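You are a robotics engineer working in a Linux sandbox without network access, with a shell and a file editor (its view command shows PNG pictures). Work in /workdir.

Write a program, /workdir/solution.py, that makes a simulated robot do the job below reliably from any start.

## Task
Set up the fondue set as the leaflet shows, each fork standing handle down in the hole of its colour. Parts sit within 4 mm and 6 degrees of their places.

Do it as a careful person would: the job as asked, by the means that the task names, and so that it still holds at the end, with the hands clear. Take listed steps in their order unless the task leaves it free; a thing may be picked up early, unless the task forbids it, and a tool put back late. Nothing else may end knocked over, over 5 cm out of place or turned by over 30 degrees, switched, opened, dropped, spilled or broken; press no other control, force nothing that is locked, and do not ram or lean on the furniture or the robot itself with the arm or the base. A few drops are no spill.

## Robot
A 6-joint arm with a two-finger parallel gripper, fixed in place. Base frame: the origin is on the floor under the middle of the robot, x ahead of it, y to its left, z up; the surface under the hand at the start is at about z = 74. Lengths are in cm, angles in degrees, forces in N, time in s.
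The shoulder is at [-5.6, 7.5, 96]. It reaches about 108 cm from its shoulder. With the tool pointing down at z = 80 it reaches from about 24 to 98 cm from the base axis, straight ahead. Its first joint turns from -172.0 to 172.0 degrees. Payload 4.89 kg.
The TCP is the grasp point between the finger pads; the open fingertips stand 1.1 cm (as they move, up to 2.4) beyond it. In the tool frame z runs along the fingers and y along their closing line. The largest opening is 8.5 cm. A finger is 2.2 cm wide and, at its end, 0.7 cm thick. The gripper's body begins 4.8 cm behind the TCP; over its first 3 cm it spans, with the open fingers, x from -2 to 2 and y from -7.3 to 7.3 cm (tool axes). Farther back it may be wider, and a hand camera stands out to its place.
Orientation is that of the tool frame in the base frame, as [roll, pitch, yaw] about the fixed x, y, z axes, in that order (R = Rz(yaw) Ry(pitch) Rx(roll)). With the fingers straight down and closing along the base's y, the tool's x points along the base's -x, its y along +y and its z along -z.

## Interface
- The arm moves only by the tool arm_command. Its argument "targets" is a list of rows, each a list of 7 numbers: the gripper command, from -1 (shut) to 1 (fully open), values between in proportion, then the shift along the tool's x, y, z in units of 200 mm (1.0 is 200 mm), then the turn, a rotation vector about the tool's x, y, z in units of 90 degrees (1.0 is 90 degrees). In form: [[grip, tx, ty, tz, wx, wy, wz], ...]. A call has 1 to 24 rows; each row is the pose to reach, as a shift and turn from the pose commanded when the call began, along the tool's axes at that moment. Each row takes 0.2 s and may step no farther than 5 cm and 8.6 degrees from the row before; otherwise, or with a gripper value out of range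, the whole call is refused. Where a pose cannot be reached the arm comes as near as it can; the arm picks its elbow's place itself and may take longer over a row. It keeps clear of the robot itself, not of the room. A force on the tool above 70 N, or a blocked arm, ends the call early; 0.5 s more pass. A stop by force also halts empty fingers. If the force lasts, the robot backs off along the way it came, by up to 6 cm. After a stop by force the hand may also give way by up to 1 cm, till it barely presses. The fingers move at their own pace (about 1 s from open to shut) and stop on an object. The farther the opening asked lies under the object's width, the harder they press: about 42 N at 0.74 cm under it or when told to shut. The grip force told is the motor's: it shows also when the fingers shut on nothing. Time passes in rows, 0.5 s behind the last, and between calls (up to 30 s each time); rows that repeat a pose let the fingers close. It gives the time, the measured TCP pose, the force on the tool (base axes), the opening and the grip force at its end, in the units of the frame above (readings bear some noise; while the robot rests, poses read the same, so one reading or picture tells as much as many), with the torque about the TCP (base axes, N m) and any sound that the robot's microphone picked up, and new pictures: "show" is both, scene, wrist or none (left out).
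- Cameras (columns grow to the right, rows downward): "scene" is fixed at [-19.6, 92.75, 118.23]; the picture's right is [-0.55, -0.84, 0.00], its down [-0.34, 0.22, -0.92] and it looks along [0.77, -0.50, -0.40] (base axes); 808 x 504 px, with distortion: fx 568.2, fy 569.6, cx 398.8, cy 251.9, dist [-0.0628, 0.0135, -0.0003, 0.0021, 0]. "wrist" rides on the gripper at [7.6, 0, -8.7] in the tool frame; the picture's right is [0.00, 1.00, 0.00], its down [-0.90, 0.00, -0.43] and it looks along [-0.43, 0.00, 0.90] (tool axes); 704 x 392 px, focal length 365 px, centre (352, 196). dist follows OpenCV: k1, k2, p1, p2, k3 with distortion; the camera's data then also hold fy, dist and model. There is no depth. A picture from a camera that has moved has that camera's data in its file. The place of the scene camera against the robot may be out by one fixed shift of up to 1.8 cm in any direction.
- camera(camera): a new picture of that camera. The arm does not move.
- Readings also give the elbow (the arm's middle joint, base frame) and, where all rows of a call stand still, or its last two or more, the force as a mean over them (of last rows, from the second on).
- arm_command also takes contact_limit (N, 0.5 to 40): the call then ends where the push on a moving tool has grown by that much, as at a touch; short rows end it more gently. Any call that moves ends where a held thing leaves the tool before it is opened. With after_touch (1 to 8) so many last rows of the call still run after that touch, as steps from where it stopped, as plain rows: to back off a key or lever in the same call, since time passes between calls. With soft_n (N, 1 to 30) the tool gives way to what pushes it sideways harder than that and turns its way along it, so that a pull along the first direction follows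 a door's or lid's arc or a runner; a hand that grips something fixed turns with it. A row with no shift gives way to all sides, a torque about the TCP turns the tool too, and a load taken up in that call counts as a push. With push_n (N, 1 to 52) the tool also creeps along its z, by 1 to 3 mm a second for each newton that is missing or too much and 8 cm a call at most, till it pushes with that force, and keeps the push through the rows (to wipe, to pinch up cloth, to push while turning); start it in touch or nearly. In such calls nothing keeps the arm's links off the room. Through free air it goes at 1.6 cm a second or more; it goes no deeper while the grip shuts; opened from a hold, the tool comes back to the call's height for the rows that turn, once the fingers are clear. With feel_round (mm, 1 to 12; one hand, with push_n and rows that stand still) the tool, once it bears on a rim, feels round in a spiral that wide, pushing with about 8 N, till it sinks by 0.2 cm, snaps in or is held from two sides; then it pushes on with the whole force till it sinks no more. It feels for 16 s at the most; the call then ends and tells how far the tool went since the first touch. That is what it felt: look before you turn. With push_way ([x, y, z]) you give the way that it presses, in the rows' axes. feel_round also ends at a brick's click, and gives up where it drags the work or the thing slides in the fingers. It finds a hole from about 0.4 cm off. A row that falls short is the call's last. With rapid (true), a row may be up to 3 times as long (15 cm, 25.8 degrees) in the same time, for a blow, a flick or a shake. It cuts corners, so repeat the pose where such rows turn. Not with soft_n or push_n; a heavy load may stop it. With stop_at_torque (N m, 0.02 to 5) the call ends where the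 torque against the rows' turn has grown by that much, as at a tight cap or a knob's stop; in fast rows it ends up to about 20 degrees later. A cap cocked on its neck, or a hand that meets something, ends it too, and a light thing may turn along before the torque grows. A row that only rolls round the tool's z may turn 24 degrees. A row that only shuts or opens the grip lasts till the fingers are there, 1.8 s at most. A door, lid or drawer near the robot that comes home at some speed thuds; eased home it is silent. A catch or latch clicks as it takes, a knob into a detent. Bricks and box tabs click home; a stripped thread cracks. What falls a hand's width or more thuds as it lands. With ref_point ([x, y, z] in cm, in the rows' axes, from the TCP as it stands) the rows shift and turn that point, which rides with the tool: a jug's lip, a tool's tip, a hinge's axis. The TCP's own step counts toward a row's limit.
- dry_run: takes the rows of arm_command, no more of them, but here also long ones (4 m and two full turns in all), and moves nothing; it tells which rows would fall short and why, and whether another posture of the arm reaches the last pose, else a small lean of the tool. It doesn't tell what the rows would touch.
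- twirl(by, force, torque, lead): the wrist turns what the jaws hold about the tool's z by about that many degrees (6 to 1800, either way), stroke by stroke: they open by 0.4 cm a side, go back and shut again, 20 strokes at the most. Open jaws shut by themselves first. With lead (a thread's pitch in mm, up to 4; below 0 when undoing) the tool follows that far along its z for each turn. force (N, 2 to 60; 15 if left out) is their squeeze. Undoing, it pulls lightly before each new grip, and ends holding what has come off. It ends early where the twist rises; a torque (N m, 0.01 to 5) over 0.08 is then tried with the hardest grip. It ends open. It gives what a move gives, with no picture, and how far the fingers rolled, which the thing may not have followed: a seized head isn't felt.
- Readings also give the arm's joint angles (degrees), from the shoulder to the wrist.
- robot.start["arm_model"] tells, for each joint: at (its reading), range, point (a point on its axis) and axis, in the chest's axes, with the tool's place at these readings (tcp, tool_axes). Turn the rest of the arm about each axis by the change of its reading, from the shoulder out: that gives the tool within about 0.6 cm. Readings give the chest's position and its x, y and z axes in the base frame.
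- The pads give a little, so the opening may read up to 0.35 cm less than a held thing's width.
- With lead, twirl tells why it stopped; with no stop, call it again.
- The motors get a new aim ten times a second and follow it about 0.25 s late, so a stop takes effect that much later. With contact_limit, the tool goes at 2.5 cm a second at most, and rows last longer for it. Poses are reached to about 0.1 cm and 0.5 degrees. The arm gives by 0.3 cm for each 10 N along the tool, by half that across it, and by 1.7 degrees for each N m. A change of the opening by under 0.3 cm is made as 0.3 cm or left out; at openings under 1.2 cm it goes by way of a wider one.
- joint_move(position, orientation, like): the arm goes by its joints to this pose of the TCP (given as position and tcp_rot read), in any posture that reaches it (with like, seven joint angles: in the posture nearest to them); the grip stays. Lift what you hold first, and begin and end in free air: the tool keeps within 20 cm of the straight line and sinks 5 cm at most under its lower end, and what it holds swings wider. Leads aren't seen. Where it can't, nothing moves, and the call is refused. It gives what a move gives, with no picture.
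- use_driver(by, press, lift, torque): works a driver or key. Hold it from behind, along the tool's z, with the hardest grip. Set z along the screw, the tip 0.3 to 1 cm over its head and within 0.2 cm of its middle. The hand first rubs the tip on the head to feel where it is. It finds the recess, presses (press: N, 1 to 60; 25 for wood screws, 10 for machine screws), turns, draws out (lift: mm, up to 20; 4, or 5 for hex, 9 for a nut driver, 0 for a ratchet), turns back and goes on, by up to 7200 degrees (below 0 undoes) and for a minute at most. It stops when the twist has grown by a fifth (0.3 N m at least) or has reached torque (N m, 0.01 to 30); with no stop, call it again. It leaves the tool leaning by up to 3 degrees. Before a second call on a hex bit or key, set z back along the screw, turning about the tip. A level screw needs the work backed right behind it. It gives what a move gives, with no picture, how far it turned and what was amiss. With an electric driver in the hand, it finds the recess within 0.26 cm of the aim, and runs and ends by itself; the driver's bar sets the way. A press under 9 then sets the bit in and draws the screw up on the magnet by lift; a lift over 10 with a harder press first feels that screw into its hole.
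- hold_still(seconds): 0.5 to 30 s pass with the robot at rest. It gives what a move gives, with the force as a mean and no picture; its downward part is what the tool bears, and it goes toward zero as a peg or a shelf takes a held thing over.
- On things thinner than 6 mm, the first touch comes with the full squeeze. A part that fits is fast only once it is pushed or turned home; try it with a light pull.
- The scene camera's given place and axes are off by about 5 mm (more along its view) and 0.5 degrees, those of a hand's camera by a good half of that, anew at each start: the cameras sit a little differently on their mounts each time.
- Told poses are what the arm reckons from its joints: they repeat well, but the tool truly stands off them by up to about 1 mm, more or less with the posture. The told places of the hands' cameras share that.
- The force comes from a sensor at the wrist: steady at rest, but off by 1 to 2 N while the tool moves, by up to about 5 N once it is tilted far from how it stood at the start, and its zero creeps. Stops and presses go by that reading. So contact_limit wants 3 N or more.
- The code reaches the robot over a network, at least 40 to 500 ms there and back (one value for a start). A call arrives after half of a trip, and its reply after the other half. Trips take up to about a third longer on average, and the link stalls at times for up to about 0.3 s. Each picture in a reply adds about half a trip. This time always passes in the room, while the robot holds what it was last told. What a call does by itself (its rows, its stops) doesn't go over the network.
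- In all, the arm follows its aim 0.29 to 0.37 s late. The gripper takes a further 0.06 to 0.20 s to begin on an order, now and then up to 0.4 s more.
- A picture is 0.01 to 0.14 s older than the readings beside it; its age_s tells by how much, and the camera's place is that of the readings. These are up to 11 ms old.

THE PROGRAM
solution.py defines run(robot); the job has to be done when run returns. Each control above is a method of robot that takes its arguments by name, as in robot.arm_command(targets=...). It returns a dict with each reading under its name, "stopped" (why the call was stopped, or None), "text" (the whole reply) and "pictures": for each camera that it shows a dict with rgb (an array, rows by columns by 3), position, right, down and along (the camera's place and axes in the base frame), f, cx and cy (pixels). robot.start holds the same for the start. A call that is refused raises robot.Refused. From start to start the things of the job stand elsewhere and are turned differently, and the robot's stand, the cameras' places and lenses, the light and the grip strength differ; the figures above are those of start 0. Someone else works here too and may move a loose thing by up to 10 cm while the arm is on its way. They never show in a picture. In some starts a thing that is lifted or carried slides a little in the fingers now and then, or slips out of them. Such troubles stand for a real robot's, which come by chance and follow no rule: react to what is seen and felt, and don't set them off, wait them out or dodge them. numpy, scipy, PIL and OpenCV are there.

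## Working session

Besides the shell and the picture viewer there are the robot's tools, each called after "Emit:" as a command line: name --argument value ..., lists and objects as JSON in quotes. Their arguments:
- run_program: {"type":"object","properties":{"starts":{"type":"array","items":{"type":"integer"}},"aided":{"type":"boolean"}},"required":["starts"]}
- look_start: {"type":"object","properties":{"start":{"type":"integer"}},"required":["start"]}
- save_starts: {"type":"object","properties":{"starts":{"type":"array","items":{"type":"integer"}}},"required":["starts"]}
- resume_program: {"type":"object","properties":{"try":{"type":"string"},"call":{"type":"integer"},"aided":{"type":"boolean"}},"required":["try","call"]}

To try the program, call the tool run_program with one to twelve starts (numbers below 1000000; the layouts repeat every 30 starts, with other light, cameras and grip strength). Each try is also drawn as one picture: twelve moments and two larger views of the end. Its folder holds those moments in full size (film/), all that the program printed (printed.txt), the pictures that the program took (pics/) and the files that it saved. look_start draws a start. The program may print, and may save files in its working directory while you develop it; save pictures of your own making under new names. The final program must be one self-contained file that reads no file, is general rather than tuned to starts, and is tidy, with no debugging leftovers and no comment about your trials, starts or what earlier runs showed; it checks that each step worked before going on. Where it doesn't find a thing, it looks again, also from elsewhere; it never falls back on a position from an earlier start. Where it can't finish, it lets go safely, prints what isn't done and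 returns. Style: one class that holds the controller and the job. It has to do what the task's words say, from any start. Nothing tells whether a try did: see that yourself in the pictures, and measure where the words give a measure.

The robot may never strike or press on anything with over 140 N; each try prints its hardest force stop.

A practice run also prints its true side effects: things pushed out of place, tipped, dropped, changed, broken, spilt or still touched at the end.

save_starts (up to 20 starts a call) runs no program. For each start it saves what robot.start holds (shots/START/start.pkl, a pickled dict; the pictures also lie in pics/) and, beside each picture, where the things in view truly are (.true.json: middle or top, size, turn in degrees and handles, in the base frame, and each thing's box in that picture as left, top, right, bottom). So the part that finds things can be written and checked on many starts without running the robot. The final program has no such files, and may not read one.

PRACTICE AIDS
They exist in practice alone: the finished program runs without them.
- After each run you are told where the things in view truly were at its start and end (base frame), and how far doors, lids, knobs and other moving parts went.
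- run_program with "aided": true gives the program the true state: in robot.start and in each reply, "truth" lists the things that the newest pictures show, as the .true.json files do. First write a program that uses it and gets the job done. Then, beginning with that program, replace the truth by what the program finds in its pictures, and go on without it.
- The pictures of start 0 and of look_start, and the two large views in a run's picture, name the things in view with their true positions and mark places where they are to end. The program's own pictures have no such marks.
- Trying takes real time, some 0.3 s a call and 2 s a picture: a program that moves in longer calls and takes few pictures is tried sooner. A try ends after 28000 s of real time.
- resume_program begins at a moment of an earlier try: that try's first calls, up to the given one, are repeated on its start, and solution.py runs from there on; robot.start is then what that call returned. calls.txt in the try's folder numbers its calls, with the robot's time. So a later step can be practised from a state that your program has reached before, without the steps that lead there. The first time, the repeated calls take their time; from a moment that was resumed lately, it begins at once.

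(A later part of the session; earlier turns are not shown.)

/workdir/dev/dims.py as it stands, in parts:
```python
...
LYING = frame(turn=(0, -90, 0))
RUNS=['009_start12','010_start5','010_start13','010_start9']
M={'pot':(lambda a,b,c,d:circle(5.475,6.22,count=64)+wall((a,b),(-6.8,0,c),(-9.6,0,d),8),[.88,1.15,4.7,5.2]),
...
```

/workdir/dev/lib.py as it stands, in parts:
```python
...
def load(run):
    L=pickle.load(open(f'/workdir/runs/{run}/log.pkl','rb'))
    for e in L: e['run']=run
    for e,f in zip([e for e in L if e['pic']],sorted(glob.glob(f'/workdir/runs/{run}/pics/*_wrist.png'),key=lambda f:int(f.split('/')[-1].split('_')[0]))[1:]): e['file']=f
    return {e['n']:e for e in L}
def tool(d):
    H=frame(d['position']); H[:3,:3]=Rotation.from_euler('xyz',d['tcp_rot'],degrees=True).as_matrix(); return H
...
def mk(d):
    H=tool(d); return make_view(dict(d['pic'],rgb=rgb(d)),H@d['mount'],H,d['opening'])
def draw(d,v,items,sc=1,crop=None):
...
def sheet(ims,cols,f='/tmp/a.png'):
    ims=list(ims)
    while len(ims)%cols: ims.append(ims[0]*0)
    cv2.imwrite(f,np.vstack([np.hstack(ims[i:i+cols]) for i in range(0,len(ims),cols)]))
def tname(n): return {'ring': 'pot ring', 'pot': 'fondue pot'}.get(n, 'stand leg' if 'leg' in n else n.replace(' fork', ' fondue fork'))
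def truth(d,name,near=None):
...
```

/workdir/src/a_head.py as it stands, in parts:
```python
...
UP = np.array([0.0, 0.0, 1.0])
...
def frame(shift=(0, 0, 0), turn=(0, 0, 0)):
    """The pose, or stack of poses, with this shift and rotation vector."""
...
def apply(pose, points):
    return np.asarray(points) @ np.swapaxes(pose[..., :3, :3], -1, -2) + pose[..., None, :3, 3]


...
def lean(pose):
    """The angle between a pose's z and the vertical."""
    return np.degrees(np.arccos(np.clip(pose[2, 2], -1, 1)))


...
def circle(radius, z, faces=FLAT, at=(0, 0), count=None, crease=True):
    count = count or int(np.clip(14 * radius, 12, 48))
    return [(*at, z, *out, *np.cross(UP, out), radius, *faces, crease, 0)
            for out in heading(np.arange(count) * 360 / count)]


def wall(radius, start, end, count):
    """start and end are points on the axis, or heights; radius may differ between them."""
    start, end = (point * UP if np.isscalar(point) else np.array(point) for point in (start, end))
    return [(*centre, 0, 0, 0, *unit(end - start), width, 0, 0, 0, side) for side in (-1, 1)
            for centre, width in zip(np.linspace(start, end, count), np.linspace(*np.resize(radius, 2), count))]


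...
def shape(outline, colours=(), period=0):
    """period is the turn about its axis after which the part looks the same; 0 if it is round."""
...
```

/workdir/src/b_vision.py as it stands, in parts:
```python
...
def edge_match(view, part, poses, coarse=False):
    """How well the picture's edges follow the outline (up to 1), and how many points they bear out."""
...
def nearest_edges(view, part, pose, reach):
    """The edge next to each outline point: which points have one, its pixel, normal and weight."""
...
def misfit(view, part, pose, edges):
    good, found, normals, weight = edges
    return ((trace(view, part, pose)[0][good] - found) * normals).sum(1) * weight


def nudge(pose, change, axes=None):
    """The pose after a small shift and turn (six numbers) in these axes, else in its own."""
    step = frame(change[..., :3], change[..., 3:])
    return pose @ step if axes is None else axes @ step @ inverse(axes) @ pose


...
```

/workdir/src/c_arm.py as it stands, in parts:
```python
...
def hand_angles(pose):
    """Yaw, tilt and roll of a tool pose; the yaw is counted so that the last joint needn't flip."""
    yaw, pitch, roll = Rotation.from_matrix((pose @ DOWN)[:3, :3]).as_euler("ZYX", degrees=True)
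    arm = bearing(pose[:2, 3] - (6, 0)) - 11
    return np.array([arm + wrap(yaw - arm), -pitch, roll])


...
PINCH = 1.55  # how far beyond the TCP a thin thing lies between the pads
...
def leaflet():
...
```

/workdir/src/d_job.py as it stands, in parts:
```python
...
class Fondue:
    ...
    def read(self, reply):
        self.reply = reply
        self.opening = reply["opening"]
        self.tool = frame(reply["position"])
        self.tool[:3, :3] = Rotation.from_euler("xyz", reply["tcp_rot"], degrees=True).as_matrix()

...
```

```bash
cd /workdir && awk '/== leg 1/,0' runs/011_start16/out.txt | grep -v 'hunt  m' | cut -c1-210 | head -110
```

```text
== leg 1 t 149.0 # 48
  #49 pick>sight>spot detect leg 1 0.81[23.8 68.2] 0.74[19.  71.8] 0.71[28.7 64.6] 0.27[20.2 69.1] 0.3s
  #50 pick  m [0.71 0.78] e 0.78 31 d [0.02 0.03 0.13] [0.1 0.1 0. ] err [-0.02 -0.01  0.02] lean 0.2/0 yaw 0.0/-37.0
SETBACK leg 1 #56 approach>carry it slipped out of the fingers
== leg 1 t 179.5 # 58
  #59 is_seated>track_board BOARD m [0.05] e 0.11 15 d [ 0.46 -0.09  0.07] [-0. -0. -0.] 
  #59 is_seated>track_board detect other 0.93[47.8 48.7] 0.35[47.1 47. ] 0.29[71.6 41.4] 0.27[72.8 44.1] 0.2s
  #59 is_seated  m [0.14] e 0.14 6 d [-0.03 -0.02 -0.01] [-0.  -1.1  0. ] err [ 4.43 -2.7   2.74] lean 1.2/65 yaw -27.2/-95.0
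  #60 is_seated>track_board BOARD m [0.93] e 0.93 145 d [-0.03 -0.03  0.06] [ 0.  -0.   0.1] 
  #60 is_seated  m [0.14] e 0.14 6 d [-0.03 -0.04 -0.01] [ 0.9 -1.1  0. ] err [ 4.4  -2.75  2.79] lean 1.4/65 yaw -27.2/-95.0
  #61 is_seated>track_board BOARD m [0.76] e 0.79 87 d [-0.01 -0.02 -0.06] [0.  0.  0.1] 
  #61 is_seated  m [0.28] e 0.28 12 d [ 0.   -0.04 -0.02] [ 1.7 -0.2  0. ] err [ 4.43 -2.78  2.73] lean 1.7/65 yaw -27.1/-95.0
  #64 pick>sight>hunt>guesses detect leg 1 0.34[39.6 48.9] 0.26[50.5 41.6] 0.26[52.2 45.1] 0.2s
  #64 pick>sight>hunt>guesses detect leg 1 0.51[39.3 51.8] 0.50[30.5 56. ] 0.42[42.1 58.1] 2.8s
  #64 pick>sight>hunt>guesses detect leg 1 0.70[30.4 58.8] 0.36[38.3 52.2] 0.28[33.9 43.4] 0.2s
  #64 pick>sight>hunt>guesses detect leg 1 0.46[30.6 55.3] 0.45[37.6 50.5] 0.37[37.9 52.1] 3.8s
  #64 pick>sight>hunt>guesses detect leg 1 0.68[30.3 58.9] 0.31[34. 54.] 0.10[44.2 41.6] 0.2s
  #64 pick>sight>hunt>guesses detect leg 1 0.41[37.1 50.1] 0.36[36.7 58. ] 0.33[37.7 52.5] 4.2s
HUNT leg 1 found err [0.1  0.13 0.07] lean 0.5/0 yaw 0.1/-27.0 truth [([24.9, 61.9, 79.4], 8, -26.0), ([30.3, 58.6, 79.4], 0, -27.0), ([37.5, 51.1, 76.9], 65, -95.0)] in board [-20.03   1.09  -2.36]
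  #65 pick  m [0.69 0.68 0.58] e 0.58 24 d [ 0.02 -0.03  0.02] [-0.1 -0.1 -0. ] err [0.11 0.1  0.09] lean 0.3/0 yaw 0.0/-27.0
  #72 approach>gauge  m [0.16] e 0.41 15 d [ 0.01 -0.02 -0.02] [-0.   0.5 -0. ] err [0.11 0.03 0.08] lean 0.3/0 yaw -12.1/-39.0
  #72 approach>track_board BOARD m [0.91] e 0.91 132 d [0.04 0.02 0.01] [ 0. -0.  0.] 
  #73 insert>gauge  m [0.18] e 0.45 17 d [ 0.05  0.   -0.03] [-0.   0.3  0. ] err [0.13 0.11 0.02] lean 0.6/0 yaw -12.2/-39.0
  #78 STOP insert stopped in row 21: the force on the tool changed b [41.91 48.37 82.56] F [0.0, 1.0, 0.1] op 1.19
  #78 release in board [ 0.01  0.13 -0.01] lean 0.4 tool [48.3  0.9  0.1] turn 75 F [0.0, 1.0, 0.1]
  #81 is_seated>track_board BOARD m [0.88] e 0.88 127 d [-0.03  0.02 -0.  ] [ 0.  -0.   0.1] 
  #81 is_seated  m [0.76] e 0.76 32 d [-0.02 -0.    0.  ] [0.2 0.3 0. ] err [0.03 0.   0.06] lean 0.3/0 yaw -27.0/-39.0
== leg 2 t 266.1 # 81
  #82 pick>sight>spot detect leg 1 0.44[24.7 62.4] 0.30[29.4 61.4] 0.29[30.4 58.5] 0.25[28.6 57. ] 0.4s
  #85 pick>sight>hunt>guesses detect leg 1 0.47[24.7 62.4] 0.33[29.2 61.5] 0.31[30.3 58.6] 0.2s
  #85 pick>sight>hunt>guesses detect leg 1 0.40[29.5 70.7] 0.38[29.5 61.5] 0.35[27.7 77.1] 4.9s
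  #85 pick>sight>hunt>guesses detect leg 1 0.30[22.6 60.9] 0.28[21.6 62.7] 0.24[31.4 55.3] 0.2s
  #85 pick>sight>hunt>guesses detect leg 1 0.42[34.5 58.9] 0.38[25.7 63.4] 0.33[35.8 74. ] 3.9s
  #85 pick>sight>hunt>guesses detect leg 1 0.49[24.8 62.5] 0.27[26.4 63.2] 0.15[28.7 62.1] 0.2s
  #85 pick>sight>hunt>guesses detect leg 1 0.35[23.7 64.5] 0.33[20.4 61.2] 0.33[29.1 76.5] 3.9s
HUNT leg 2 found err [-0.02 -0.02 -0.03] lean 8.3/8 yaw 1.3/-26.0 truth [([24.9, 61.9, 79.4], 8, -26.0), ([41.9, 48.4, 79.6], 0, -39.0), ([37.5, 51.1, 76.9], 65, -95.0)] in board [-25.91   0.78  -2.42]
  #86 pick  m [0.71 0.72 0.71 0.57] e 0.57 24 d [ 0.01 -0.    0.05] [-0.1 -0.1  0.2] err [-0.01 -0.02  0.01] lean 8.5/8 yaw 1.5/-26.0
  #92 approach>gauge  m [0.34] e 0.55 21 d [ 0.1  -0.02 -0.13] [ 0.  -0.9  0. ] err [0.09 0.01 0.02] lean 0.8/0 yaw -12.1/-39.0
  #92 approach>track_board BOARD m [0.8] e 0.80 93 d [-0.04 -0.01 -0.01] [ 0.  -0.  -0.1] 
  #93 insert>gauge  m [0.31] e 0.54 20 d [-0.01 -0.    0.01] [ 0.   0.1 -0. ] err [ 0.07 -0.01 -0.04] lean 0.4/0 yaw -12.1/-39.0
  #95 STOP insert stopped in row 22: the force on the tool changed b [50.28 53.82 82.58] F [0.1, 0.9, 0.0] op 1.19
  #95 release in board [ 0.02  0.02 -0.07] lean 0.3 tool [63.2 -0.6 -0.2] turn 90 F [0.1, 0.9, 0.0]
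  #98 is_seated>track_board BOARD m [0.89] e 0.89 131 d [ 0.02  0.03 -0.01] [ 0. -0. -0.] 
  #98 is_seated  m [0.8] e 0.80 33 d [-0.02 -0.03  0.  ] [ 0.2  0.2 -0. ] err [ 0.05 -0.03  0.04] lean 0.2/0 yaw -27.1/-38.0
== leg 3 t 340.1 # 98
  #99 pick>sight>spot detect leg 1 0.35[27.6 62.3] 0.29[26.2 63.1] 0.26[23.6 63. ] 0.23[23.3 64.5] 0.3s
  #102 pick>sight>hunt>guesses detect leg 1 0.45[28.7 61.8] 0.37[27.2 62.5] 0.37[30.1 61. ] 0.2s
  #102 pick>sight>hunt>guesses detect leg 1 0.39[26.8 62.8] 0.36[28.7 71.1] 0.34[27.9 77.9] 3.1s
  #102 pick>sight>hunt>guesses detect leg 1 0.24[22.8 62. ] 0.22[25.1 73.4] 0.22[30.  60.7] 0.2s
  #102 pick>sight>hunt>guesses detect leg 1 0.39[29.2 61.6] 0.39[29.3 70.7] 0.33[26.5 63. ] 2.3s
  #102 pick>sight>hunt>guesses detect leg 1 0.38[23.8 63.1] 0.24[19.9 59.3] 0.22[29.3 70.5] 0.2s
  #102 pick>sight>hunt>guesses detect leg 1 0.42[36.  74.4] 0.39[27.7 77.4] 0.29[21.  61.6] 1.7s
HUNT leg 3 NONE  truth [([50.3, 53.9, 79.6], 0, -38.0), ([41.9, 48.4, 79.6], 0, -39.0), ([37.5, 51.1, 76.9], 65, -95.0)] in board 
  #103 pick>sight>leads>guesses detect leg 1 0.59[24.5 61.3] 0.55[50.5 53.7] 0.45[22.7 61.4] 0.3s
  #103 pick>sight>leads>guesses detect leg 1 0.48[51.2 75.2] 0.44[67.9 77.7] 0.43[59.3 67.2] 6.8s
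  #106 pick>sight>hunt>guesses detect leg 1 0.35[22.6 60.9] 0.33[34.2 52.1] 0.28[26.5 59.2] 0.2s
  #106 pick>sight>hunt>guesses detect leg 1 0.49[32.5 53.4] 0.38[27.5 62.5] 0.37[40.5 59.6] 6.5s
  #106 pick>sight>hunt>guesses detect leg 1 0.32[33.1 52.9] 0.23[34.5 52.1] 0.21[23.4 67.4] 0.2s
  #106 pick>sight>hunt>guesses detect leg 1 0.57[32.7 53.4] 0.41[37.  51.8] 0.38[40.6 59. ] 5.7s
  #106 pick>sight>hunt>guesses detect leg 1 0.28[24.8 59.6] 0.27[26.2 59.4] 0.26[37.2 59.5] 0.2s
  #106 pick>sight>hunt>guesses detect leg 1 0.41[28.4 62.1] 0.37[15.9 52.3] 0.37[36.4 58. ] 5.2s
HUNT leg 3 found err [-0.83  0.26  0.19] lean 95.2/65 yaw 156.8/-95.0 truth [([50.3, 53.9, 79.6], 0, -38.0), ([41.9, 48.4, 79.6], 0, -39.0), ([37.5, 51.1, 76.9], 65, -95.0)] in board [-16.01  -3.03   0.72]
  #107 pick  m [ 0.5   0.55 -0.02] e -0.02 -1 d [ 0.02 -0.    0.02] [-0.1 -0.2 -0. ] err [-0.81  0.26  0.21] lean 95.0/65 yaw 156.7/-95.0
SETBACK leg 3 #107 pick it is no longer where it was seen
== leg 3 t 425.0 # 109
  #113 pick>sight>hunt>guesses detect leg 1 0.54[42.  48.3] 0.50[50.6 53.8] 0.23[38.3 49.4] 0.2s
  #113 pick>sight>hunt>guesses detect leg 1 0.57[42.  58.4] 0.56[38.5 51.4] 0.48[34.6 59. ] 4.6s
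  #113 pick>sight>hunt>guesses detect leg 1 0.68[41.9 48.4] 0.61[50.9 54.1] 0.30[37.8 52.6] 0.2s
  #113 pick>sight>hunt>guesses detect leg 1 0.52[33.3 53.1] 0.51[41.5 49.9] 0.41[36.8 50.2] 4.8s
  #113 pick>sight>hunt>guesses detect leg 1 0.74[42.  48.4] 0.69[50.5 54. ] 0.26[28.8 56.9] 0.2s
  #113 pick>sight>hunt>guesses detect leg 1 0.60[33.5 52.9] 0.49[41.7 49.6] 0.43[30.9 55.2] 5.3s
HUNT leg 3 found err [ 0.76  0.4  -2.15] lean 96.2/65 yaw 161.2/-95.0 truth [([50.3, 53.9, 79.6], 0, -38.0), ([41.9, 48.4, 79.6], 0, -39.0), ([37.5, 51.1, 76.9], 65, -95.0)] in board [-14.61  -2.56  -1.53]
  #114 pick  m [ 0.52  0.54 -0.02] e -0.06 -3 d [-0.01 -0.03  0.02] [-0.  -0.1 -0.2] err [ 4.36 -1.42 -0.42] lean 96.1/87 yaw 161.0/72.0
SETBACK leg 3 #114 pick it is no longer where it was seen
== leg 3 t 471.9 # 116
  #120 pick>sight>hunt>guesses detect leg 1 0.54[42.5 50.4] 0.51[51.4 55.4] 0.34[34.9 52.4] 0.2s
  #120 pick>sight>hunt>guesses detect leg 1 0.65[37.6 52.4] 0.43[36.1 58.4] 0.40[34.7 59.1] 3.9s
  #120 pick>sight>hunt>guesses detect leg 1 0.72[42.5 50.4] 0.53[51.4 55.5] 0.40[37.6 53.1] 0.2s
  #120 pick>sight>hunt>guesses detect leg 1 0.58[37.7 51.8] 0.49[29.  53.2] 0.48[30.4 55.2] 5.0s
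  #120 pick>sight>hunt>guesses detect leg 1 0.79[42.4 50.4] 0.66[51.2 55.5] 0.31[45.5 62.6] 0.2s
  #120 pick>sight>hunt>guesses detect leg 1 0.48[38.1 51.4] 0.40[29.7 53.3] 0.35[41.8 59.4] 5.1s
HUNT leg 3 found err [0.05 0.   0.04] lean 0.6/0 yaw -0.3/-46.0 truth [([51.1, 55.4, 79.6], 0, -39.0), ([42.4, 50.4, 79.6], 0, -46.0), ([33.8, 53.0, 75.2], 87, 71.0)] in board [-5.46 -0.87 -2.19]
  #121 pick  m [0.53 0.73 0.8  0.75] e 0.75 32 d [0.01 0.01 0.01] [0.1 0.1 0. ] err [0.05 0.01 0.05] lean 0.6/0 yaw -0.2/-46.0
  #130 approach>gauge  m [0.18] e 0.44 16 d [ 0.04 -0.02  0.11] [ 0.2  0.5 -0. ] err [0.05 0.01 0.13] lean 0.6/1 yaw 2.5/-44.0
  #130 approach>track_board BOARD m [0.04] e 0.08 12 d [-0.17  0.27  0.03] [-0.  -0.   0.3] 
  #130 approach>track_board detect other 0.97[48.3 50.4] 0.53[73.  52.9] 0.53[73.7 49.4] 0.53[69.6 58. ] 0.3s
  #131 approach>gauge  m [0.14] e 0.42 16 d [-0.02  0.   -0.  ] [-0.  -0.1  0. ] err [0.07 0.04 0.17] lean 0.3/0 yaw -0.0/-46.0
  #131 approach>track_board BOARD m [0.92] e 0.92 134 d [-0.01 -0.   -0.03] [ 0. -0. -0.] 
  #132 insert>gauge  m [0.16] e 0.41 15 d [ 0.06 -0.   -0.05] [-0.   0.5 -0. ] err [0.06 0.08 0.14] lean 0.4/0 yaw -0.5/-47.0
  #136 STOP insert stopped in row 21: the force on the tool changed b [51.03 45.23 82.46] F [-0.1, 0.4, 1.1] op 1.19
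  #136 release in board [0.02 0.03 0.07] lean 0.3 tool [74.6  1.3 -0.4] turn 105 F [-0.1, 0.4, 1.1]
  #139 is_seated>track_board BOARD m [0.88] e 0.88 138 d [-0.02  0.01  0.03] [ 0. -0.  0.] 
  #139 is_seated  m [0.81] e 0.81 34 d [-0.02 -0.01  0.01] [ 0.3  0.3 -0. ] err [-0.02 -0.03  0.08] lean 0.4/0 yaw -30.4/-46.0
== ring t 557.8 # 139
  #140 pick>sight>spot detect ring 0.79[34.6 67.9] 0.18[33.3 68.9] 0.14[32.  67.6] 0.13[33.9 66.6] 0.5s
  #141 pick  m [0.73 0.82] e 0.82 107 d [0.03 0.07 0.07] [0.2 0.  0. ] err [ 0.02 -0.04  0.  ] lean 0.2/0 yaw 91.7/-28.0
  #149 approach>gauge  m [0.68] e 0.68 67 d [-0.04 -0.06  0.02] [0.2 0.2 1.1] err [ 0.05 -0.    0.01] lean 0.4/0 yaw 91.0/-29.0
  #149 approach>track_board BOARD m [0.74] e 0.74 94 d [-0.03 -0.01 -0.04] [ 0. -0.  0.] 
  #150 insert>gauge  m [0.68] e 0.68 67 d [-0.01 -0.01 -0.  ] [ 0.   0.  -0.1] err [0.05 0.01 0.05] lean 0.1/0 yaw 89.3/-30.0
  #155 STOP insert stopped in row 16: the force on the tool changed b [53.83 50.49 85.89] F [0.0, -0.1, 0.8] op 2.52
  #155 insert>gauge  m [0.68] e 0.68 66 d [0.01 0.   0.  ] [-0.1  0.1  0. ] err [0.02 0.06 0.02] lean 0.0/0 yaw 89.8/-30.0
  #155 release in board [ 0.    0.04 -0.01] lean 0.0 tool [89.   0.2 -0.2] turn 119 F [0.0, -0.1, 0.8]
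  #158 is_seated>track_board BOARD m [0.77] e 0.77 121 d [ 0.04  0.02 -0.  ] [ 0.  -0.  -0.1] 
  #158 is_seated  m [0.23] e 0.26 36 d [-0.16  0.09 -0.16] [1.  0.1 4.3] err [-0.22  0.12  1.17] lean 1.1/38 yaw -26.2/-36.0
  #159 is_seated>track_board BOARD m [0.72] e 0.75 117 d [-0.02 -0.02  0.02] [ 0. -0.  0.] 
  #159 is_seated  m [0.25] e 0.31 42 d [-0.55 -0.03 -0.05] [ 0.1 -0.7 -0.5] err [-0.63 -0.01  1.3 ] lean 0.8/38 yaw -30.9/-36.0
  #160 is_seated>track_board BOARD m [0.6] e 0.60 76 d [-0.03  0.02 -0.02] [ 0. -0. -0.] 
  #160 is_seated  m [0.1] e 0.16 22 d [-0.26 -0.01  0.05] [ 0.5  1.1 -0.1] err [-0.36  0.04  1.37] lean 1.1/38 yaw -30.6/-36.0
SETBACK ring #160  it does not sit in its place
== ring t 621.6 # 162
```

```bash
cd /workdir && awk '/== blue/,0' runs/011_start8/out.txt | grep -v 'hunt  m' | cut -c1-200 | head -75
```

```text
== blue fork t 329.1 # 133
  #134 pick>sight>spot detect blue fork 0.89[62.1 23. ] 0.71[67.4 17.1] 0.51[60.9 24.2] 0.41[65.9 18.7] 0.3s
  #136 pick  m [0.89 0.78] e 0.78 33 d [-0.01 -0.    0.03] [ 0.1  0.  -0.1] err [ 0.06 -0.15 -0.08] lean 90.1/90 yaw 131.9/132.0
  #144 approach>gauge  m [0.23] e 0.58 18 d [0.24 0.   0.35] [ 0.   1.2 -0. ] err [ 0.25 -0.23  0.35] lean 1.2/0 yaw -41.0/139.0
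  #144 approach>track_board BOARD m [0.26] e 0.42 45 d [-0.    0.03  0.02] [ 0. -0.  0.] 
  #145 insert>gauge  m [0.52] e 0.65 21 d [ 0.34  0.01 -0.24] [ 0.  -2.5  0. ] err [ 0.43 -0.38  0.11] lean 2.3/1 yaw -41.0/139.0
  #148 STOP insert stopped in row 6: the force on the tool changed by [66.13 48.71 83.21] F [0.8, 1.0, 4.7] op 1.16
  #148 insert>gauge  m [0.52] e 0.65 21 d [-0.29  0.01  0.01] [-0.4 -5.3 -0. ] err [-0.07  0.1   0.02] lean 5.1/1 yaw -41.1/139.0
  #154 STOP insert stopped in row 7: the force on the tool changed by [66.43 48.44 83.08] F [0.2, 0.6, 5.9] op 1.16
  #154 insert>gauge  m [0.43] e 0.61 21 d [ 0.02 -0.02  0.  ] [ 0.3 -1.3 -0. ] err [-0.14  0.04 -0.02] lean 1.4/7 yaw -40.9/139.0
  #157 STOP insert stopped in row 6: the force on the tool changed by [66.43 48.53 83.06] F [0.2, 1.5, 5.4] op 1.16
  #157 insert>gauge  m [0.43] e 0.61 21 d [ 0.05 -0.01  0.  ] [-0.1 -1.5 -0. ] err [-0.12  0.12 -0.02] lean 1.7/8 yaw -40.9/139.0
  #163 STOP insert stopped in row 6: the force on the tool changed by [66.45 48.41 82.99] F [0.8, 0.8, 5.1] op 1.16
  #163 insert>gauge  m [0.4] e 0.58 20 d [0.04 0.04 0.  ] [ 0.3 -0.3  0.1] err [-0.18  0.06  0.08] lean 0.4/9 yaw -41.0/139.0
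  #169 STOP insert stopped in row 6: the force on the tool changed by [66.39 48.7  82.99] F [0.5, 1.4, 5.9] op 1.16
  #169 insert>gauge  m [0.44] e 0.63 20 d [ 0.03 -0.07  0.  ] [-0.5 -2.2 -0.2] err [-0.25  0.21  0.09] lean 2.6/9 yaw -41.5/139.0
  #175 STOP insert stopped in row 7: the force on the tool changed by [66.28 48.71 82.91] F [0.6, 1.2, 5.0] op 1.16
  #175 insert>gauge  m [0.44] e 0.54 18 d [ 0.39 -0.02 -0.  ] [-0.   0.4 -0. ] err [ 0.04 -0.08  0.07] lean 0.4/12 yaw -41.2/139.0
  #181 STOP insert stopped in row 6: the force on the tool changed by [65.94 48.94 82.92] F [0.3, 1.4, 5.1] op 1.16
  #181 insert>gauge  m [0.38] e 0.45 14 d [ 0.21 -0.01 -0.  ] [-0.1 -2.  -0. ] err [ 0.12 -0.2   0.1 ] lean 2.0/12 yaw -41.3/139.0
  #187 STOP insert stopped in row 7: the force on the tool changed by [65.79 48.82 82.82] F [0.7, 1.6, 5.7] op 1.16
  #187 insert>gauge  m [0.35] e 0.49 13 d [ 0.55  0.05 -0.  ] [ 0.7 -0.7  0.2] err [ 0.58 -0.41  0.18] lean 1.1/14 yaw -40.6/140.0
  #190 STOP insert stopped in row 7: the force on the tool changed by [65.49 49.16 82.81] F [1.0, 1.1, 5.3] op 1.16
  #190 insert>gauge  m [0.19] e 0.30 8 d [0.06 0.01 0.  ] [ 0.1 -1.   0.1] err [ 0.51 -0.43  0.2 ] lean 1.4/14 yaw -41.0/139.0
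  #196 STOP insert stopped in row 7: the force on the tool changed by [65.7  49.19 82.79] F [0.2, 1.6, 5.7] op 1.16
  #196 insert>gauge  m [0.19] e 0.28 7 d [-0.1 -0.   0. ] [-0.   0.3 -0. ] err [ 0.49 -0.39  0.17] lean 0.7/14 yaw -40.7/139.0
  #199 STOP insert stopped in row 7: the force on the tool changed by [65.7  49.37 82.82] F [0.5, 1.4, 5.2] op 1.16
  #199 insert>gauge  m [0.25] e 0.32 9 d [-0.01 -0.01  0.  ] [-0.1 -0.  -0.1] err [ 0.51 -0.52  0.17] lean 0.4/14 yaw -41.3/139.0
  #202 STOP insert stopped in row 6: the force on the tool changed by [65.7  49.47 82.79] F [0.6, 1.2, 6.0] op 1.16
  #202 insert>gauge  m [0.2] e 0.31 8 d [ 0.03 -0.   -0.  ] [-0.   0.2 -0. ] err [ 0.57 -0.45  0.17] lean 0.3/14 yaw -41.2/139.0
  #205 STOP insert stopped in row 6: the force on the tool changed by [65.49 49.61 82.8 ] F [0.6, 1.6, 5.8] op 1.16
  #205 insert>gauge  m [0.25] e 0.39 11 d [ 0.03 -0.    0.  ] [-0.  -0.1 -0. ] err [ 0.55 -0.45  0.18] lean 0.3/14 yaw -41.3/139.0
  #211 STOP insert stopped in row 6: the force on the tool changed by [65.4  49.62 82.83] F [0.6, 1.7, 5.9] op 1.16
  #211 insert>gauge  m [0.23] e 0.36 10 d [-0.04 -0.01  0.  ] [-0.1 -0.4 -0.1] err [ 0.51 -0.47  0.19] lean 0.7/14 yaw -41.3/139.0
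  #216 STOP insert stopped in row 7: the force on the tool changed by [65.3  49.51 82.78] F [0.4, 1.3, 5.4] op 1.16
  #216 insert>gauge  m [0.28] e 0.34 10 d [-0.17 -0.02  0.  ] [-0.3  1.1 -0.1] err [ 0.48 -0.45  0.14] lean 1.4/15 yaw -41.4/139.0
  #222 STOP insert stopped in row 6: the force on the tool changed by [65.34 49.21 82.83] F [0.4, 1.5, 5.5] op 1.16
  #222 insert>gauge  m [0.3] e 0.36 10 d [-0.03 -0.01  0.  ] [-0.3  0.8 -0.1] err [ 0.46 -0.45  0.15] lean 1.1/13 yaw -41.0/140.0
  #226 STOP insert stopped in row 6: the force on the tool changed by [65.32 49.12 82.86] F [1.0, 1.5, 6.0] op 1.16
  #226 insert>gauge  m [0.2] e 0.24 8 d [-0.21  0.    0.  ] [-0.1  1.2  0. ] err [ 0.28 -0.31  0.05] lean 1.1/12 yaw -41.0/140.0
  #232 STOP insert stopped in row 6: the force on the tool changed by [65.38 49.   82.87] F [0.6, 1.5, 5.8] op 1.16
  #232 insert>gauge  m [0.23] e 0.38 11 d [ 0.02 -0.02 -0.  ] [-0.1  0.8 -0.1] err [ 0.49 -0.48  0.06] lean 0.8/12 yaw -41.1/140.0
  #235 STOP insert stopped in row 6: the force on the tool changed by [65.56 48.96 82.9 ] F [0.9, 1.0, 4.9] op 1.16
  #235 insert>gauge  m [0.29] e 0.37 11 d [-0.03  0.    0.  ] [-0.   0.3  0. ] err [ 0.44 -0.48  0.07] lean 0.5/12 yaw -41.0/140.0
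  #241 STOP insert stopped in row 6: the force on the tool changed by [65.69 48.97 82.93] F [1.2, 1.1, 5.6] op 1.16
  #241 insert>gauge  m [0.3] e 0.42 13 d [-0.07 -0.01  0.  ] [ 0.   1.1 -0. ] err [ 0.51 -0.47  0.05] lean 0.8/11 yaw -41.1/140.0
  #247 STOP insert stopped in row 6: the force on the tool changed by [65.87 48.94 82.94] F [0.5, 1.8, 6.1] op 1.16
  #247 insert>gauge  m [0.45] e 0.63 21 d [-0.04  0.02 -0.  ] [0.2 0.3 0.1] err [ 0.45 -0.45  0.07] lean 0.5/10 yaw -41.0/140.0
SETBACK blue fork #248 insert it does not go into its place
  #249 STOP recover>put_back>carry REACH [65.63 48.92 83.84] F [0.3, 1.2, 4.4] op 1.16
SETBACK blue fork #249 recover>put_back>carry the arm was stopped on its way
  #249 release in board [ 0.53 -0.39  3.09] lean 5.4 tool [-28.4 -69.8   2.7] turn -12 F [0.3, 1.2, 4.4]
  #251 STOP recover>release REACH [65.84 48.66 83.91] F [1.0, 1.0, 4.8] op 2.84
== blue fork t 499.0 # 251
  #252 is_seated>track_board BOARD m [0.67] e 0.67 89 d [ 0.01 -0.   -0.01] [ 0. -0.  0.] 
  #252 is_seated  m [-0.12] e -0.12 -4 d [-0.14 -0.15 -0.01] [1.7 0.8 0. ] err [-7.87  4.17  7.75] lean 1.9/99 yaw -16.1/-16.0
  #253 is_seated>track_board BOARD m [0.7] e 0.70 93 d [0.   0.02 0.02] [ 0. -0.  0.] 
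  #253 is_seated  m [0.55] e 0.55 18 d [ 0.19 -0.24  0.02] [ 1.1 -0.3  0. ] err [-7.63  4.16  7.8 ] lean 1.2/99 yaw -16.1/-16.0
  #254 is_seated>track_board BOARD m [0.52] e 0.52 74 d [ 0.02 -0.05  0.01] [-0. -0. -0.] 
  #254 is_seated  m [-0.02] e -0.02 -1 d [-0.13 -0.28 -0.02] [ 1.6 -2.8  0. ] err [-8.17  4.02  7.76] lean 3.2/99 yaw -16.1/-16.0
  #257 pick>sight>hunt>guesses detect blue fork 0.84[65.1 49.5] 0.69[72.6 45.2] 0.46[66.3 48.9] 0.2s
  #257 pick>sight>hunt>guesses detect blue fork 0.84[65.1 49.5] 0.69[72.6 45.2] 0.46[66.3 48.9] 0.2s
  #257 pick>sight>hunt>guesses detect blue fork 0.80[65.5 49.9] 0.56[72.2 45.5] 0.38[67.3 48.8] 0.2s
  #257 pick>sight>hunt>guesses detect blue fork 0.80[65.5 49.9] 0.56[72.2 45.5] 0.38[67.3 48.8] 0.2s
  #257 pick>sight>hunt>guesses detect blue fork 0.71[65.3 49.9] 0.44[71.3 46.1] 0.30[63.8 51.1] 0.2s
  #257 pick>sight>hunt>guesses detect blue fork 0.71[65.3 49.9] 0.44[71.3 46.1] 0.30[63.8 51.1] 0.2s
HUNT blue fork found err [-0.   -0.05 -0.21] lean 103.2/99 yaw 150.6/-16.0 truth [([73.3, 44.8, 76.4], 99, -16.0)] in board [11.43  5.    1.6 ]
  #258 STOP pick>travel REACH [73.61 44.51 97.88] F [0.0, 0.8, 2.7] op 2.81
SETBACK blue fork #258 pick>travel the arm was stopped on its way
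  #260 STOP recover>release REACH [73.77 44.16 98.49] F [-0.3, -0.1, 1.8] op 2.81
== blue fork t 540.2 # 260
  #261 is_seated>track_board BOARD m [0.67] e 0.67 90 d [-0.02 -0.01 -0.01] [ 0. -0.  0.] 
  #261 is_seated  m [-0.11] e -0.11 -4 d [-0.15 -0.14 -0.02] [1.6 0.6 0. ] err [-7.91  4.16  7.76] lean 1.7/99 yaw -16.1/-16.0
  #262 is_seated>track_board BOARD m [0.7] e 0.70 94 d [0.   0.04 0.  ] [ 0. -0. -0.] 
  #262 is_seated  m [0.59] e 0.59 19 d [ 0.21 -0.24  0.01] [ 1.7 -0.7  0. ] err [-7.65  4.08  7.79] lean 1.9/99 yaw -16.1/-16.0
```

```bash
cd /workdir && awk '/CAL/,/== leg 1/' runs/011_start16/out.txt | cut -c1-190 | grep -vE 'detect (pot|ring|.* fork)' | head -50; python - <<'E'
exec(open('dev/lib.py').read())
L=load('011_start16')
for n in range(49,60): print(n,L[n]['where'],L[n]['position'],L[n]['tcp_rot'],L[n]['opening'],L[n]['force'],L[n]['time'])
print({k:v[:3,3] for k,v in L[50]['poses'].items()})
L=load('011_start8'); S=leaflet()
ims=[]
for n in (144,145):
    d=L[n]; v=mk(d); T=truth(d,'blue fork')
    ims.append(draw(d,v,[(S[7].free,tool(d)@L[n+1]['hold'],(0,255,0)),(S[7].free,tool(d)@L[144]['hold'],(0,0,255))],2,(352,230,160)))
sheet(ims,2)
E
```

```text
CAL [46.79 49.51 76.84] -26.39168128474373 [ 7.5   0.05 -8.19] [(array([46.8 , 49.52, 75.4 ]), -26.0)]
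  #9 prepare>survey>spot detect candle cup 0.54[14.7 64.7] 0.1s
  #9 prepare>survey>spot detect tea light 0.97[23.  58.7] 0.88[15.2 64.7] 0.39[63.3 76.3] 0.35[10.7 64.5] 0.4s
  #9 prepare>survey>spot detect leg 1 0.71[23.9 68.1] 0.66[19.1 71.7] 0.64[28.7 64.5] 0.31[15.3 62.9] 0.4s
  #9 prepare>survey>spot detect leg 1 0.71[23.9 68.1] 0.66[19.1 71.7] 0.64[28.7 64.5] 0.31[15.3 62.9] 0.4s
  #9 prepare>survey>spot detect leg 1 0.71[23.9 68.1] 0.66[19.1 71.7] 0.64[28.7 64.5] 0.31[15.3 62.9] 0.5s
  #10 prepare>survey>spot detect candle cup  0.0s
  #11 prepare>survey>spot detect candle cup 0.84[15.  65.1] 0.47[16.1 64.2] 0.1s
== candle cup t 51.9 # 11
  #12 pick>sight>spot detect candle cup 0.92[15.1 64.7] 0.1s
  #13 pick  m [0.92 0.94] e 0.94 51 d [ 0.03  0.01 -0.05] [ 0.3 -0.1  0. ] err [-0.01  0.03  0.06] lean 0.3/0 yaw 0.0/-37.0
  #19 approach>gauge  m [0.7] e 0.70 34 d [ 0.06 -0.01 -0.07] [ 0.  -0.2  0. ] err [ 0.04  0.02 -0.01] lean 0.3/1 yaw -11.7/-48.0
  #19 approach>track_board BOARD m [0.87] e 0.87 127 d [ 0.01 -0.04  0.  ] [ 0. -0. -0.] 
  #20 insert>gauge  m [0.73] e 0.73 36 d [-0.01 -0.01  0.01] [ 0.1 -0.1 -0. ] err [ 0.09  0.02 -0.02] lean 0.2/0 yaw -11.2/-48.0
  #25 STOP insert stopped in row 11: the force on the tool changed b [46.85 49.5  79.22] F [-0.1, 0.7, 0.7] op 4.79
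  #25 insert>gauge  m [0.74] e 0.74 36 d [-0.02  0.    0.02] [ 0.1 -0.2  0. ] err [ 0.08 -0.01  0.02] lean 0.5/0 yaw -11.5/-48.0
  #25 release in board [ 0.08  0.08 -0.02] lean 0.5 tool [63.7  0.  -0.3] turn 90 F [-0.1, 0.7, 0.7]
  #28 is_seated>track_board BOARD m [0.97] e 0.97 151 d [-0.    0.02  0.01] [ 0. -0. -0.] 
  #28 is_seated  m [0.77] e 0.95 51 d [ 0.06 -0.05  0.19] [ 0.7 -0.8 -0.2] err [-0.06 -0.07  0.25] lean 1.1/0 yaw -26.6/-48.0
== tea light t 98.6 # 28
  #29 pick>sight>spot detect tea light 0.88[23.1 58.8] 0.22[18.8 57.5] 0.20[23.4 54.3] 0.20[25.  62.1] 0.3s
  #30 pick  m [0.87 0.9 ] e 0.90 37 d [ 0.03  0.01 -0.05] [ 0.3 -0.1  0.1] err [ 0.01 -0.02  0.06] lean 0.3/0 yaw 0.1/-37.0
  #39 approach>gauge  m [0.42] e 0.80 27 d [ 0.08 -0.02 -0.13] [ 0.1 -0.3  0. ] err [ 0.05  0.12 -0.12] lean 0.3/0 yaw -11.5/-48.0
  #39 approach>track_board BOARD m [0.87] e 0.87 136 d [-0.    0.01 -0.03] [ 0.  -0.   0.1] 
  #40 insert>gauge  m [0.53] e 0.80 27 d [-0. -0.  0.] [ 0.1  0.  -0. ] err [ 0.08  0.1  -0.06] lean 0.3/1 yaw -11.5/-48.0
  #45 STOP insert stopped in row 12: the force on the tool changed b [46.7  49.48 80.46] F [0.3, 0.5, 0.6] op 3.74
  #45 insert>gauge  m [0.53] e 0.80 27 d [ 0.   -0.   -0.01] [ 0.1 -0.6  0. ] err [ 0.05  0.13 -0.06] lean 0.8/0 yaw -11.5/-48.0
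  #45 release in board [-0.05  0.03 -0.14] lean 0.8 tool [63.6 -0.  -0.1] turn 90 F [0.3, 0.5, 0.6]
  #48 is_seated>track_board BOARD m [0.97] e 0.97 151 d [-0.01 -0.02 -0.  ] [ 0. -0. -0.] 
  #48 is_seated  m [0.95] e 0.95 40 d [-0.09 -0.09  0.08] [-0.1 -0.5 -0. ] err [-0.02 -0.01  0.16] lean 0.6/0 yaw -26.5/-48.0
== leg 1 t 149.0 # 48
49 pick>sight>gaze>travel [29.62, 64.79, 92.34] [180.0, -0.1, -159.2] 8.5 [-0.1, -0.4, 0.2] 152.6
50 pick>travel [28.65, 64.6, 88.2] [179.9, 0.1, -90.0] 3.18 [0.2, 0.1, 0.1] 157.4
51 pick [28.74, 64.55, 87.8] [179.9, 0.1, -90.0] 3.18 [-0.5, 0.2, -0.3] 159.4
52 pick [28.65, 64.57, 82.28] [179.9, 0.1, -90.0] 3.18 [-0.3, 0.1, -0.2] 164.3
53 pick>settle [28.64, 64.57, 82.29] [179.9, 0.1, -90.0] 3.18 [0.1, 0.1, -0.2] 165.8
54 pick [28.65, 64.57, 82.29] [179.9, 0.1, -90.0] 1.19 [0.1, 0.1, -0.1] 168.5
55 pick [28.62, 64.58, 85.26] [179.9, 0.1, -90.0] 1.19 [0.1, 0.3, -1.0] 170.4
56 approach>carry [41.0, 49.16, 87.28] [179.8, 0.0, -131.1] 0.77 [-1.4, 1.4, -0.3] 175.3
57 recover>release [41.05, 49.17, 87.3] [-179.7, 0.2, -131.1] 3.25 [0.3, 0.6, -0.4] 177.8
58 recover>release [41.02, 49.12, 93.24] [-179.7, 0.2, -131.1] 3.25 [0.0, 0.1, -0.4] 179.5
59 is_seated>gaze>travel [40.66, 48.63, 97.74] [179.8, 0.1, -130.1] 8.5 [0.4, 0.0, 0.0] 181.6
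{'candle cup': array([46.85, 49.44, 76.45]), 'tea light': array([46.69, 49.39, 77.21]), 'leg 1': array([28.66, 64.57, 74.29]), 'leg 2': array([23.86, 68.13, 74.51]), 'leg 3': array([19.07, 71.74, 74.44]), 'ring': array([29.88, 76.11, 75.27]), 'pot': array([73.62, 26.83, 74.59]), 'blue fork': array([52.15, 18.75, 76.06]), 'yellow fork': array([56.96, 25.08, 75.99]), 'red fork': array([54.54, 21.85, 75.84])}
```

View /tmp/a.png

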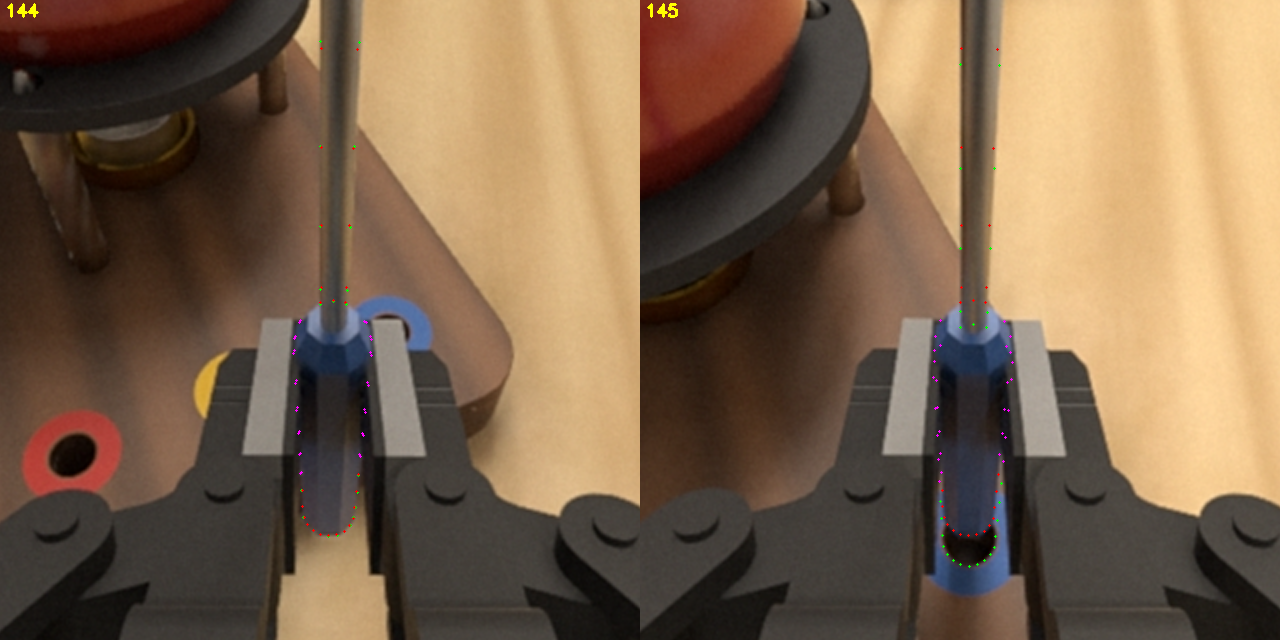

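```bash
cd /workdir && sed -n 50,60p runs/011_start16/calls.txt | cut -c1-260; python - <<'E'
exec(open('dev/lib.py').read())
L=load('011_start16')
for n in (49,50,59,60):
    print(n,[(t['name'],t['centre'],t['yaw'],t['tilt']) for t in L[n]['truth'] if 'tray' in t['name'] or 'leg' in t['name'] or 'board' in t['name'] or 'ring' in t['name']])
sheet([draw(L[n],None,[]) for n in (49,50,59,62)],2)
E
```

```text
50 157.4 s arm_command
51 159.4 s arm_command
52 164.3 s arm_command
53 165.8 s arm_command
54 168.5 s arm_command
55 170.4 s arm_command
56 175.3 s arm_command
57 177.8 s arm_command
58 179.5 s arm_command
59 181.6 s arm_command
60 185.8 s arm_command
49 [('fondue board', [49.5, 48.2, 75.4], -26.0, 0), ('stand leg', [19.0, 71.8, 79.4], -37.0, 0), ('stand leg', [23.8, 68.2, 79.4], -37.0, 0), ('stand leg', [28.7, 64.6, 79.4], -37.0, 0), ('pot ring', [29.8, 76.2, 75.7], -37.0, 0), ('burner tray', [25.0, 69.8, 75.0], -37.0, 0)]
50 [('fondue board', [49.5, 48.2, 75.4], -26.0, 0), ('stand leg', [19.0, 71.8, 79.4], -37.0, 0), ('stand leg', [23.8, 68.2, 79.4], -37.0, 0), ('stand leg', [28.7, 64.6, 79.4], -37.0, 0), ('pot ring', [29.8, 76.2, 75.7], -37.0, 0), ('burner tray', [25.0, 69.8, 75.0], -37.0, 0)]
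59 [('fondue board', [50.4, 47.4, 75.4], -27.0, 0), ('stand leg', [24.9, 61.9, 79.4], -26.0, 8), ('stand leg', [30.3, 58.6, 79.4], -27.0, 0), ('stand leg', [37.5, 51.1, 76.9], -95.0, 65), ('pot ring', [34.8, 67.6, 75.7], -27.0, 0), ('burner tray', [31.2, 60.5, 75.0], -27.0, 0), ('pot tray', [67.5, 22.8, 75.1], -37.0, 0)]
60 [('fondue board', [50.4, 47.4, 75.4], -27.0, 0), ('stand leg', [24.9, 61.9, 79.4], -26.0, 8), ('stand leg', [30.3, 58.6, 79.4], -27.0, 0), ('stand leg', [37.5, 51.1, 76.9], -95.0, 65), ('pot ring', [34.8, 67.6, 75.7], -27.0, 0), ('burner tray', [31.2, 60.5, 75.0], -27.0, 0), ('pot tray', [67.5, 22.8, 75.1], -37.0, 0)]
```

View /tmp/a.png

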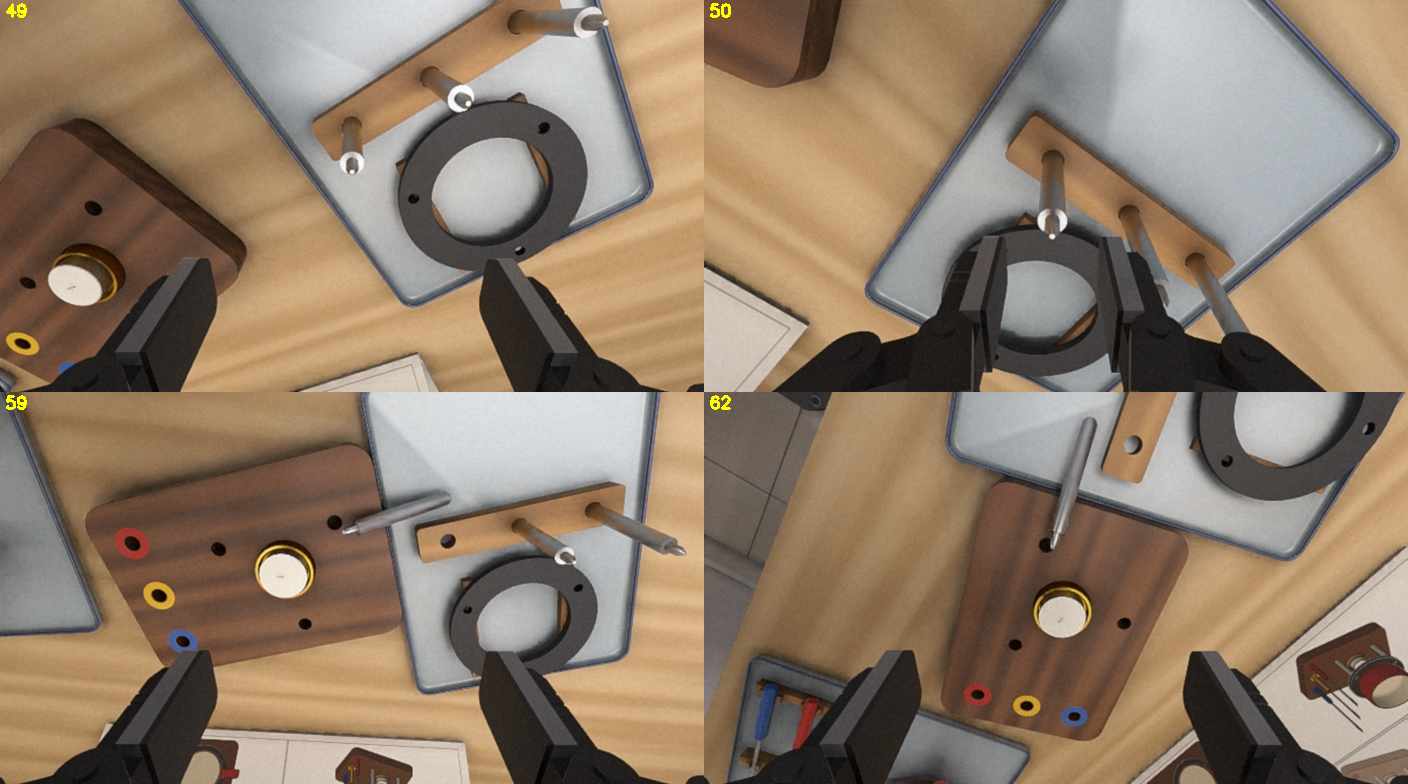

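```bash
cd /workdir && cat > dev/dims2.py <<'E'
exec(open('dev/lib.py').read())
RUNS=['009_start12','010_start5','010_start13','010_start9','011_start6','011_start8']
inst=[]
for r in RUNS:
    L=load(r); seen=set()
    for e in L.values():
        if e['held'] and 'fork' in e['held'] and e['pic'] and 'approach' in e['where'] and e['held'] not in seen:
            seen.add(e['held']); T=tool(e)@e['hold']; t=[t for t in e['truth'] if t['name']==tname(e['held'])][0]
            err=apply(T,9.6*UP)[0]-t['centre']; h=hand_angles(tool(e))[0]
            print(r,e['n'],e['held'],(frame(turn=-h*UP)[:3,:3]@err).round(2),round(lean(T),1),t['tilt'])
            inst.append((e,mk(e),T))
G=lambda a,b,c,d,e,f,g,h:circle(a,b,(0,25),crease=False)+circle(c,d,(25,90),crease=False)+wall(e,8.8,14,5)+wall(f,.6,7.2,8)+circle(f,g,(0,-33),count=20,crease=False)+circle(h,0,(-33,-90),crease=False)
x0=np.array([.57,7.55,.37,7.98,.19,.587,.26,.39]); sh=lambda x: shape(G(*(x+x0))); n=len(x0)
ax=lambda i: frame(apply(inst[i][1].tool,PINCH*UP)[0],hand_angles(inst[i][1].tool)[0]*UP)
pose=lambda x,i:nudge(inst[i][2],np.r_[x[n+5*i:n+5*i+5],0],ax(i))
x=np.zeros(n+5*len(inst))
for reach in (5,4,3,2,1.5):
    s=sh(x[:n]); E=[nearest_edges(I[1],s,pose(x,i),reach) for i,I in enumerate(inst)]
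    def err(x):
        s=sh(x[:n]); e=np.concatenate([misfit(I[1],s,pose(x,i),E[i]) for i,I in enumerate(inst)])/(0.2*reach)
        return np.r_[np.sign(e)*np.sqrt(np.log1p(e*e)),x[:n]/0.05,x[n:]/np.tile([.05,.03,.05,.3,.4],len(inst))]
    x=least_squares(err,x,max_nfev=6).x
s=sh(x[:n]); print((x[:n]+x0).round(3).tolist(),np.array([edge_match(I[1],s,pose(x,i))[0] for i,I in enumerate(inst)])); print(x[n:].reshape(-1,5).mean(0),x[n:].reshape(-1,5).std(0))
sheet([draw(inst[i][0],inst[i][1],[(s,pose(x,i),(0,255,0))],3,(350,265,85)) for i in (0,4,8)],3)
pickle.dump([(I[0]) for I in inst],open('/tmp/forks.pkl','wb'))
E
python dev/dims2.py
```

```text
009_start12 134 blue fork [ 0.01  0.03 -0.14] 0.5 1
009_start12 157 yellow fork [ 0.44  0.03 -0.14] 0.2 1
009_start12 177 red fork [ 0.01 -0.04 -0.03] 0.3 1
010_start5 137 blue fork [-0.07 -0.07 -0.2 ] 0.2 0
010_start5 158 yellow fork [-0.03 -0.03 -0.19] 0.3 1
010_start5 180 red fork [-0.02  0.01 -0.25] 0.7 1
010_start13 154 blue fork [-0.13 -0.09 -0.21] 0.0 0
010_start13 171 yellow fork [-0.11 -0.05 -0.2 ] 0.1 1
010_start13 190 red fork [-0.08  0.02 -0.19] 0.5 1
010_start9 143 blue fork [ 0.03  0.01 -0.19] 0.5 0
010_start9 165 yellow fork [ 0.22  0.01 -0.17] 0.3 1
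010_start9 184 red fork [-0.04  0.06 -0.21] 0.2 1
011_start6 140 blue fork [-0.01  0.01 -0.02] 0.3 0
011_start6 253 yellow fork [-0.11 -0.02 -0.02] 0.5 1
011_start6 393 red fork [-0.07 -0.03  0.03] 0.0 0
011_start8 144 blue fork [ 0.03 -0.    0.01] 0.1 0
011_start8 303 yellow fork [ 0.04 -0.05 -0.06] 0.2 0
011_start8 411 red fork [ 0.11 -0.02 -0.02] 0.3 0
[0.57, 7.55, 0.383, 7.995, 0.207, 0.601, 0.272, 0.39] [0.56 0.3  0.64 0.62 0.59 0.59 0.57 0.63 0.63 0.61 0.6  0.59 0.62 0.67 0.68 0.59 0.73 0.63]
[-0.   -0.02  0.   -0.    0.01] [0.03 0.02 0.01 0.24 0.16]
```

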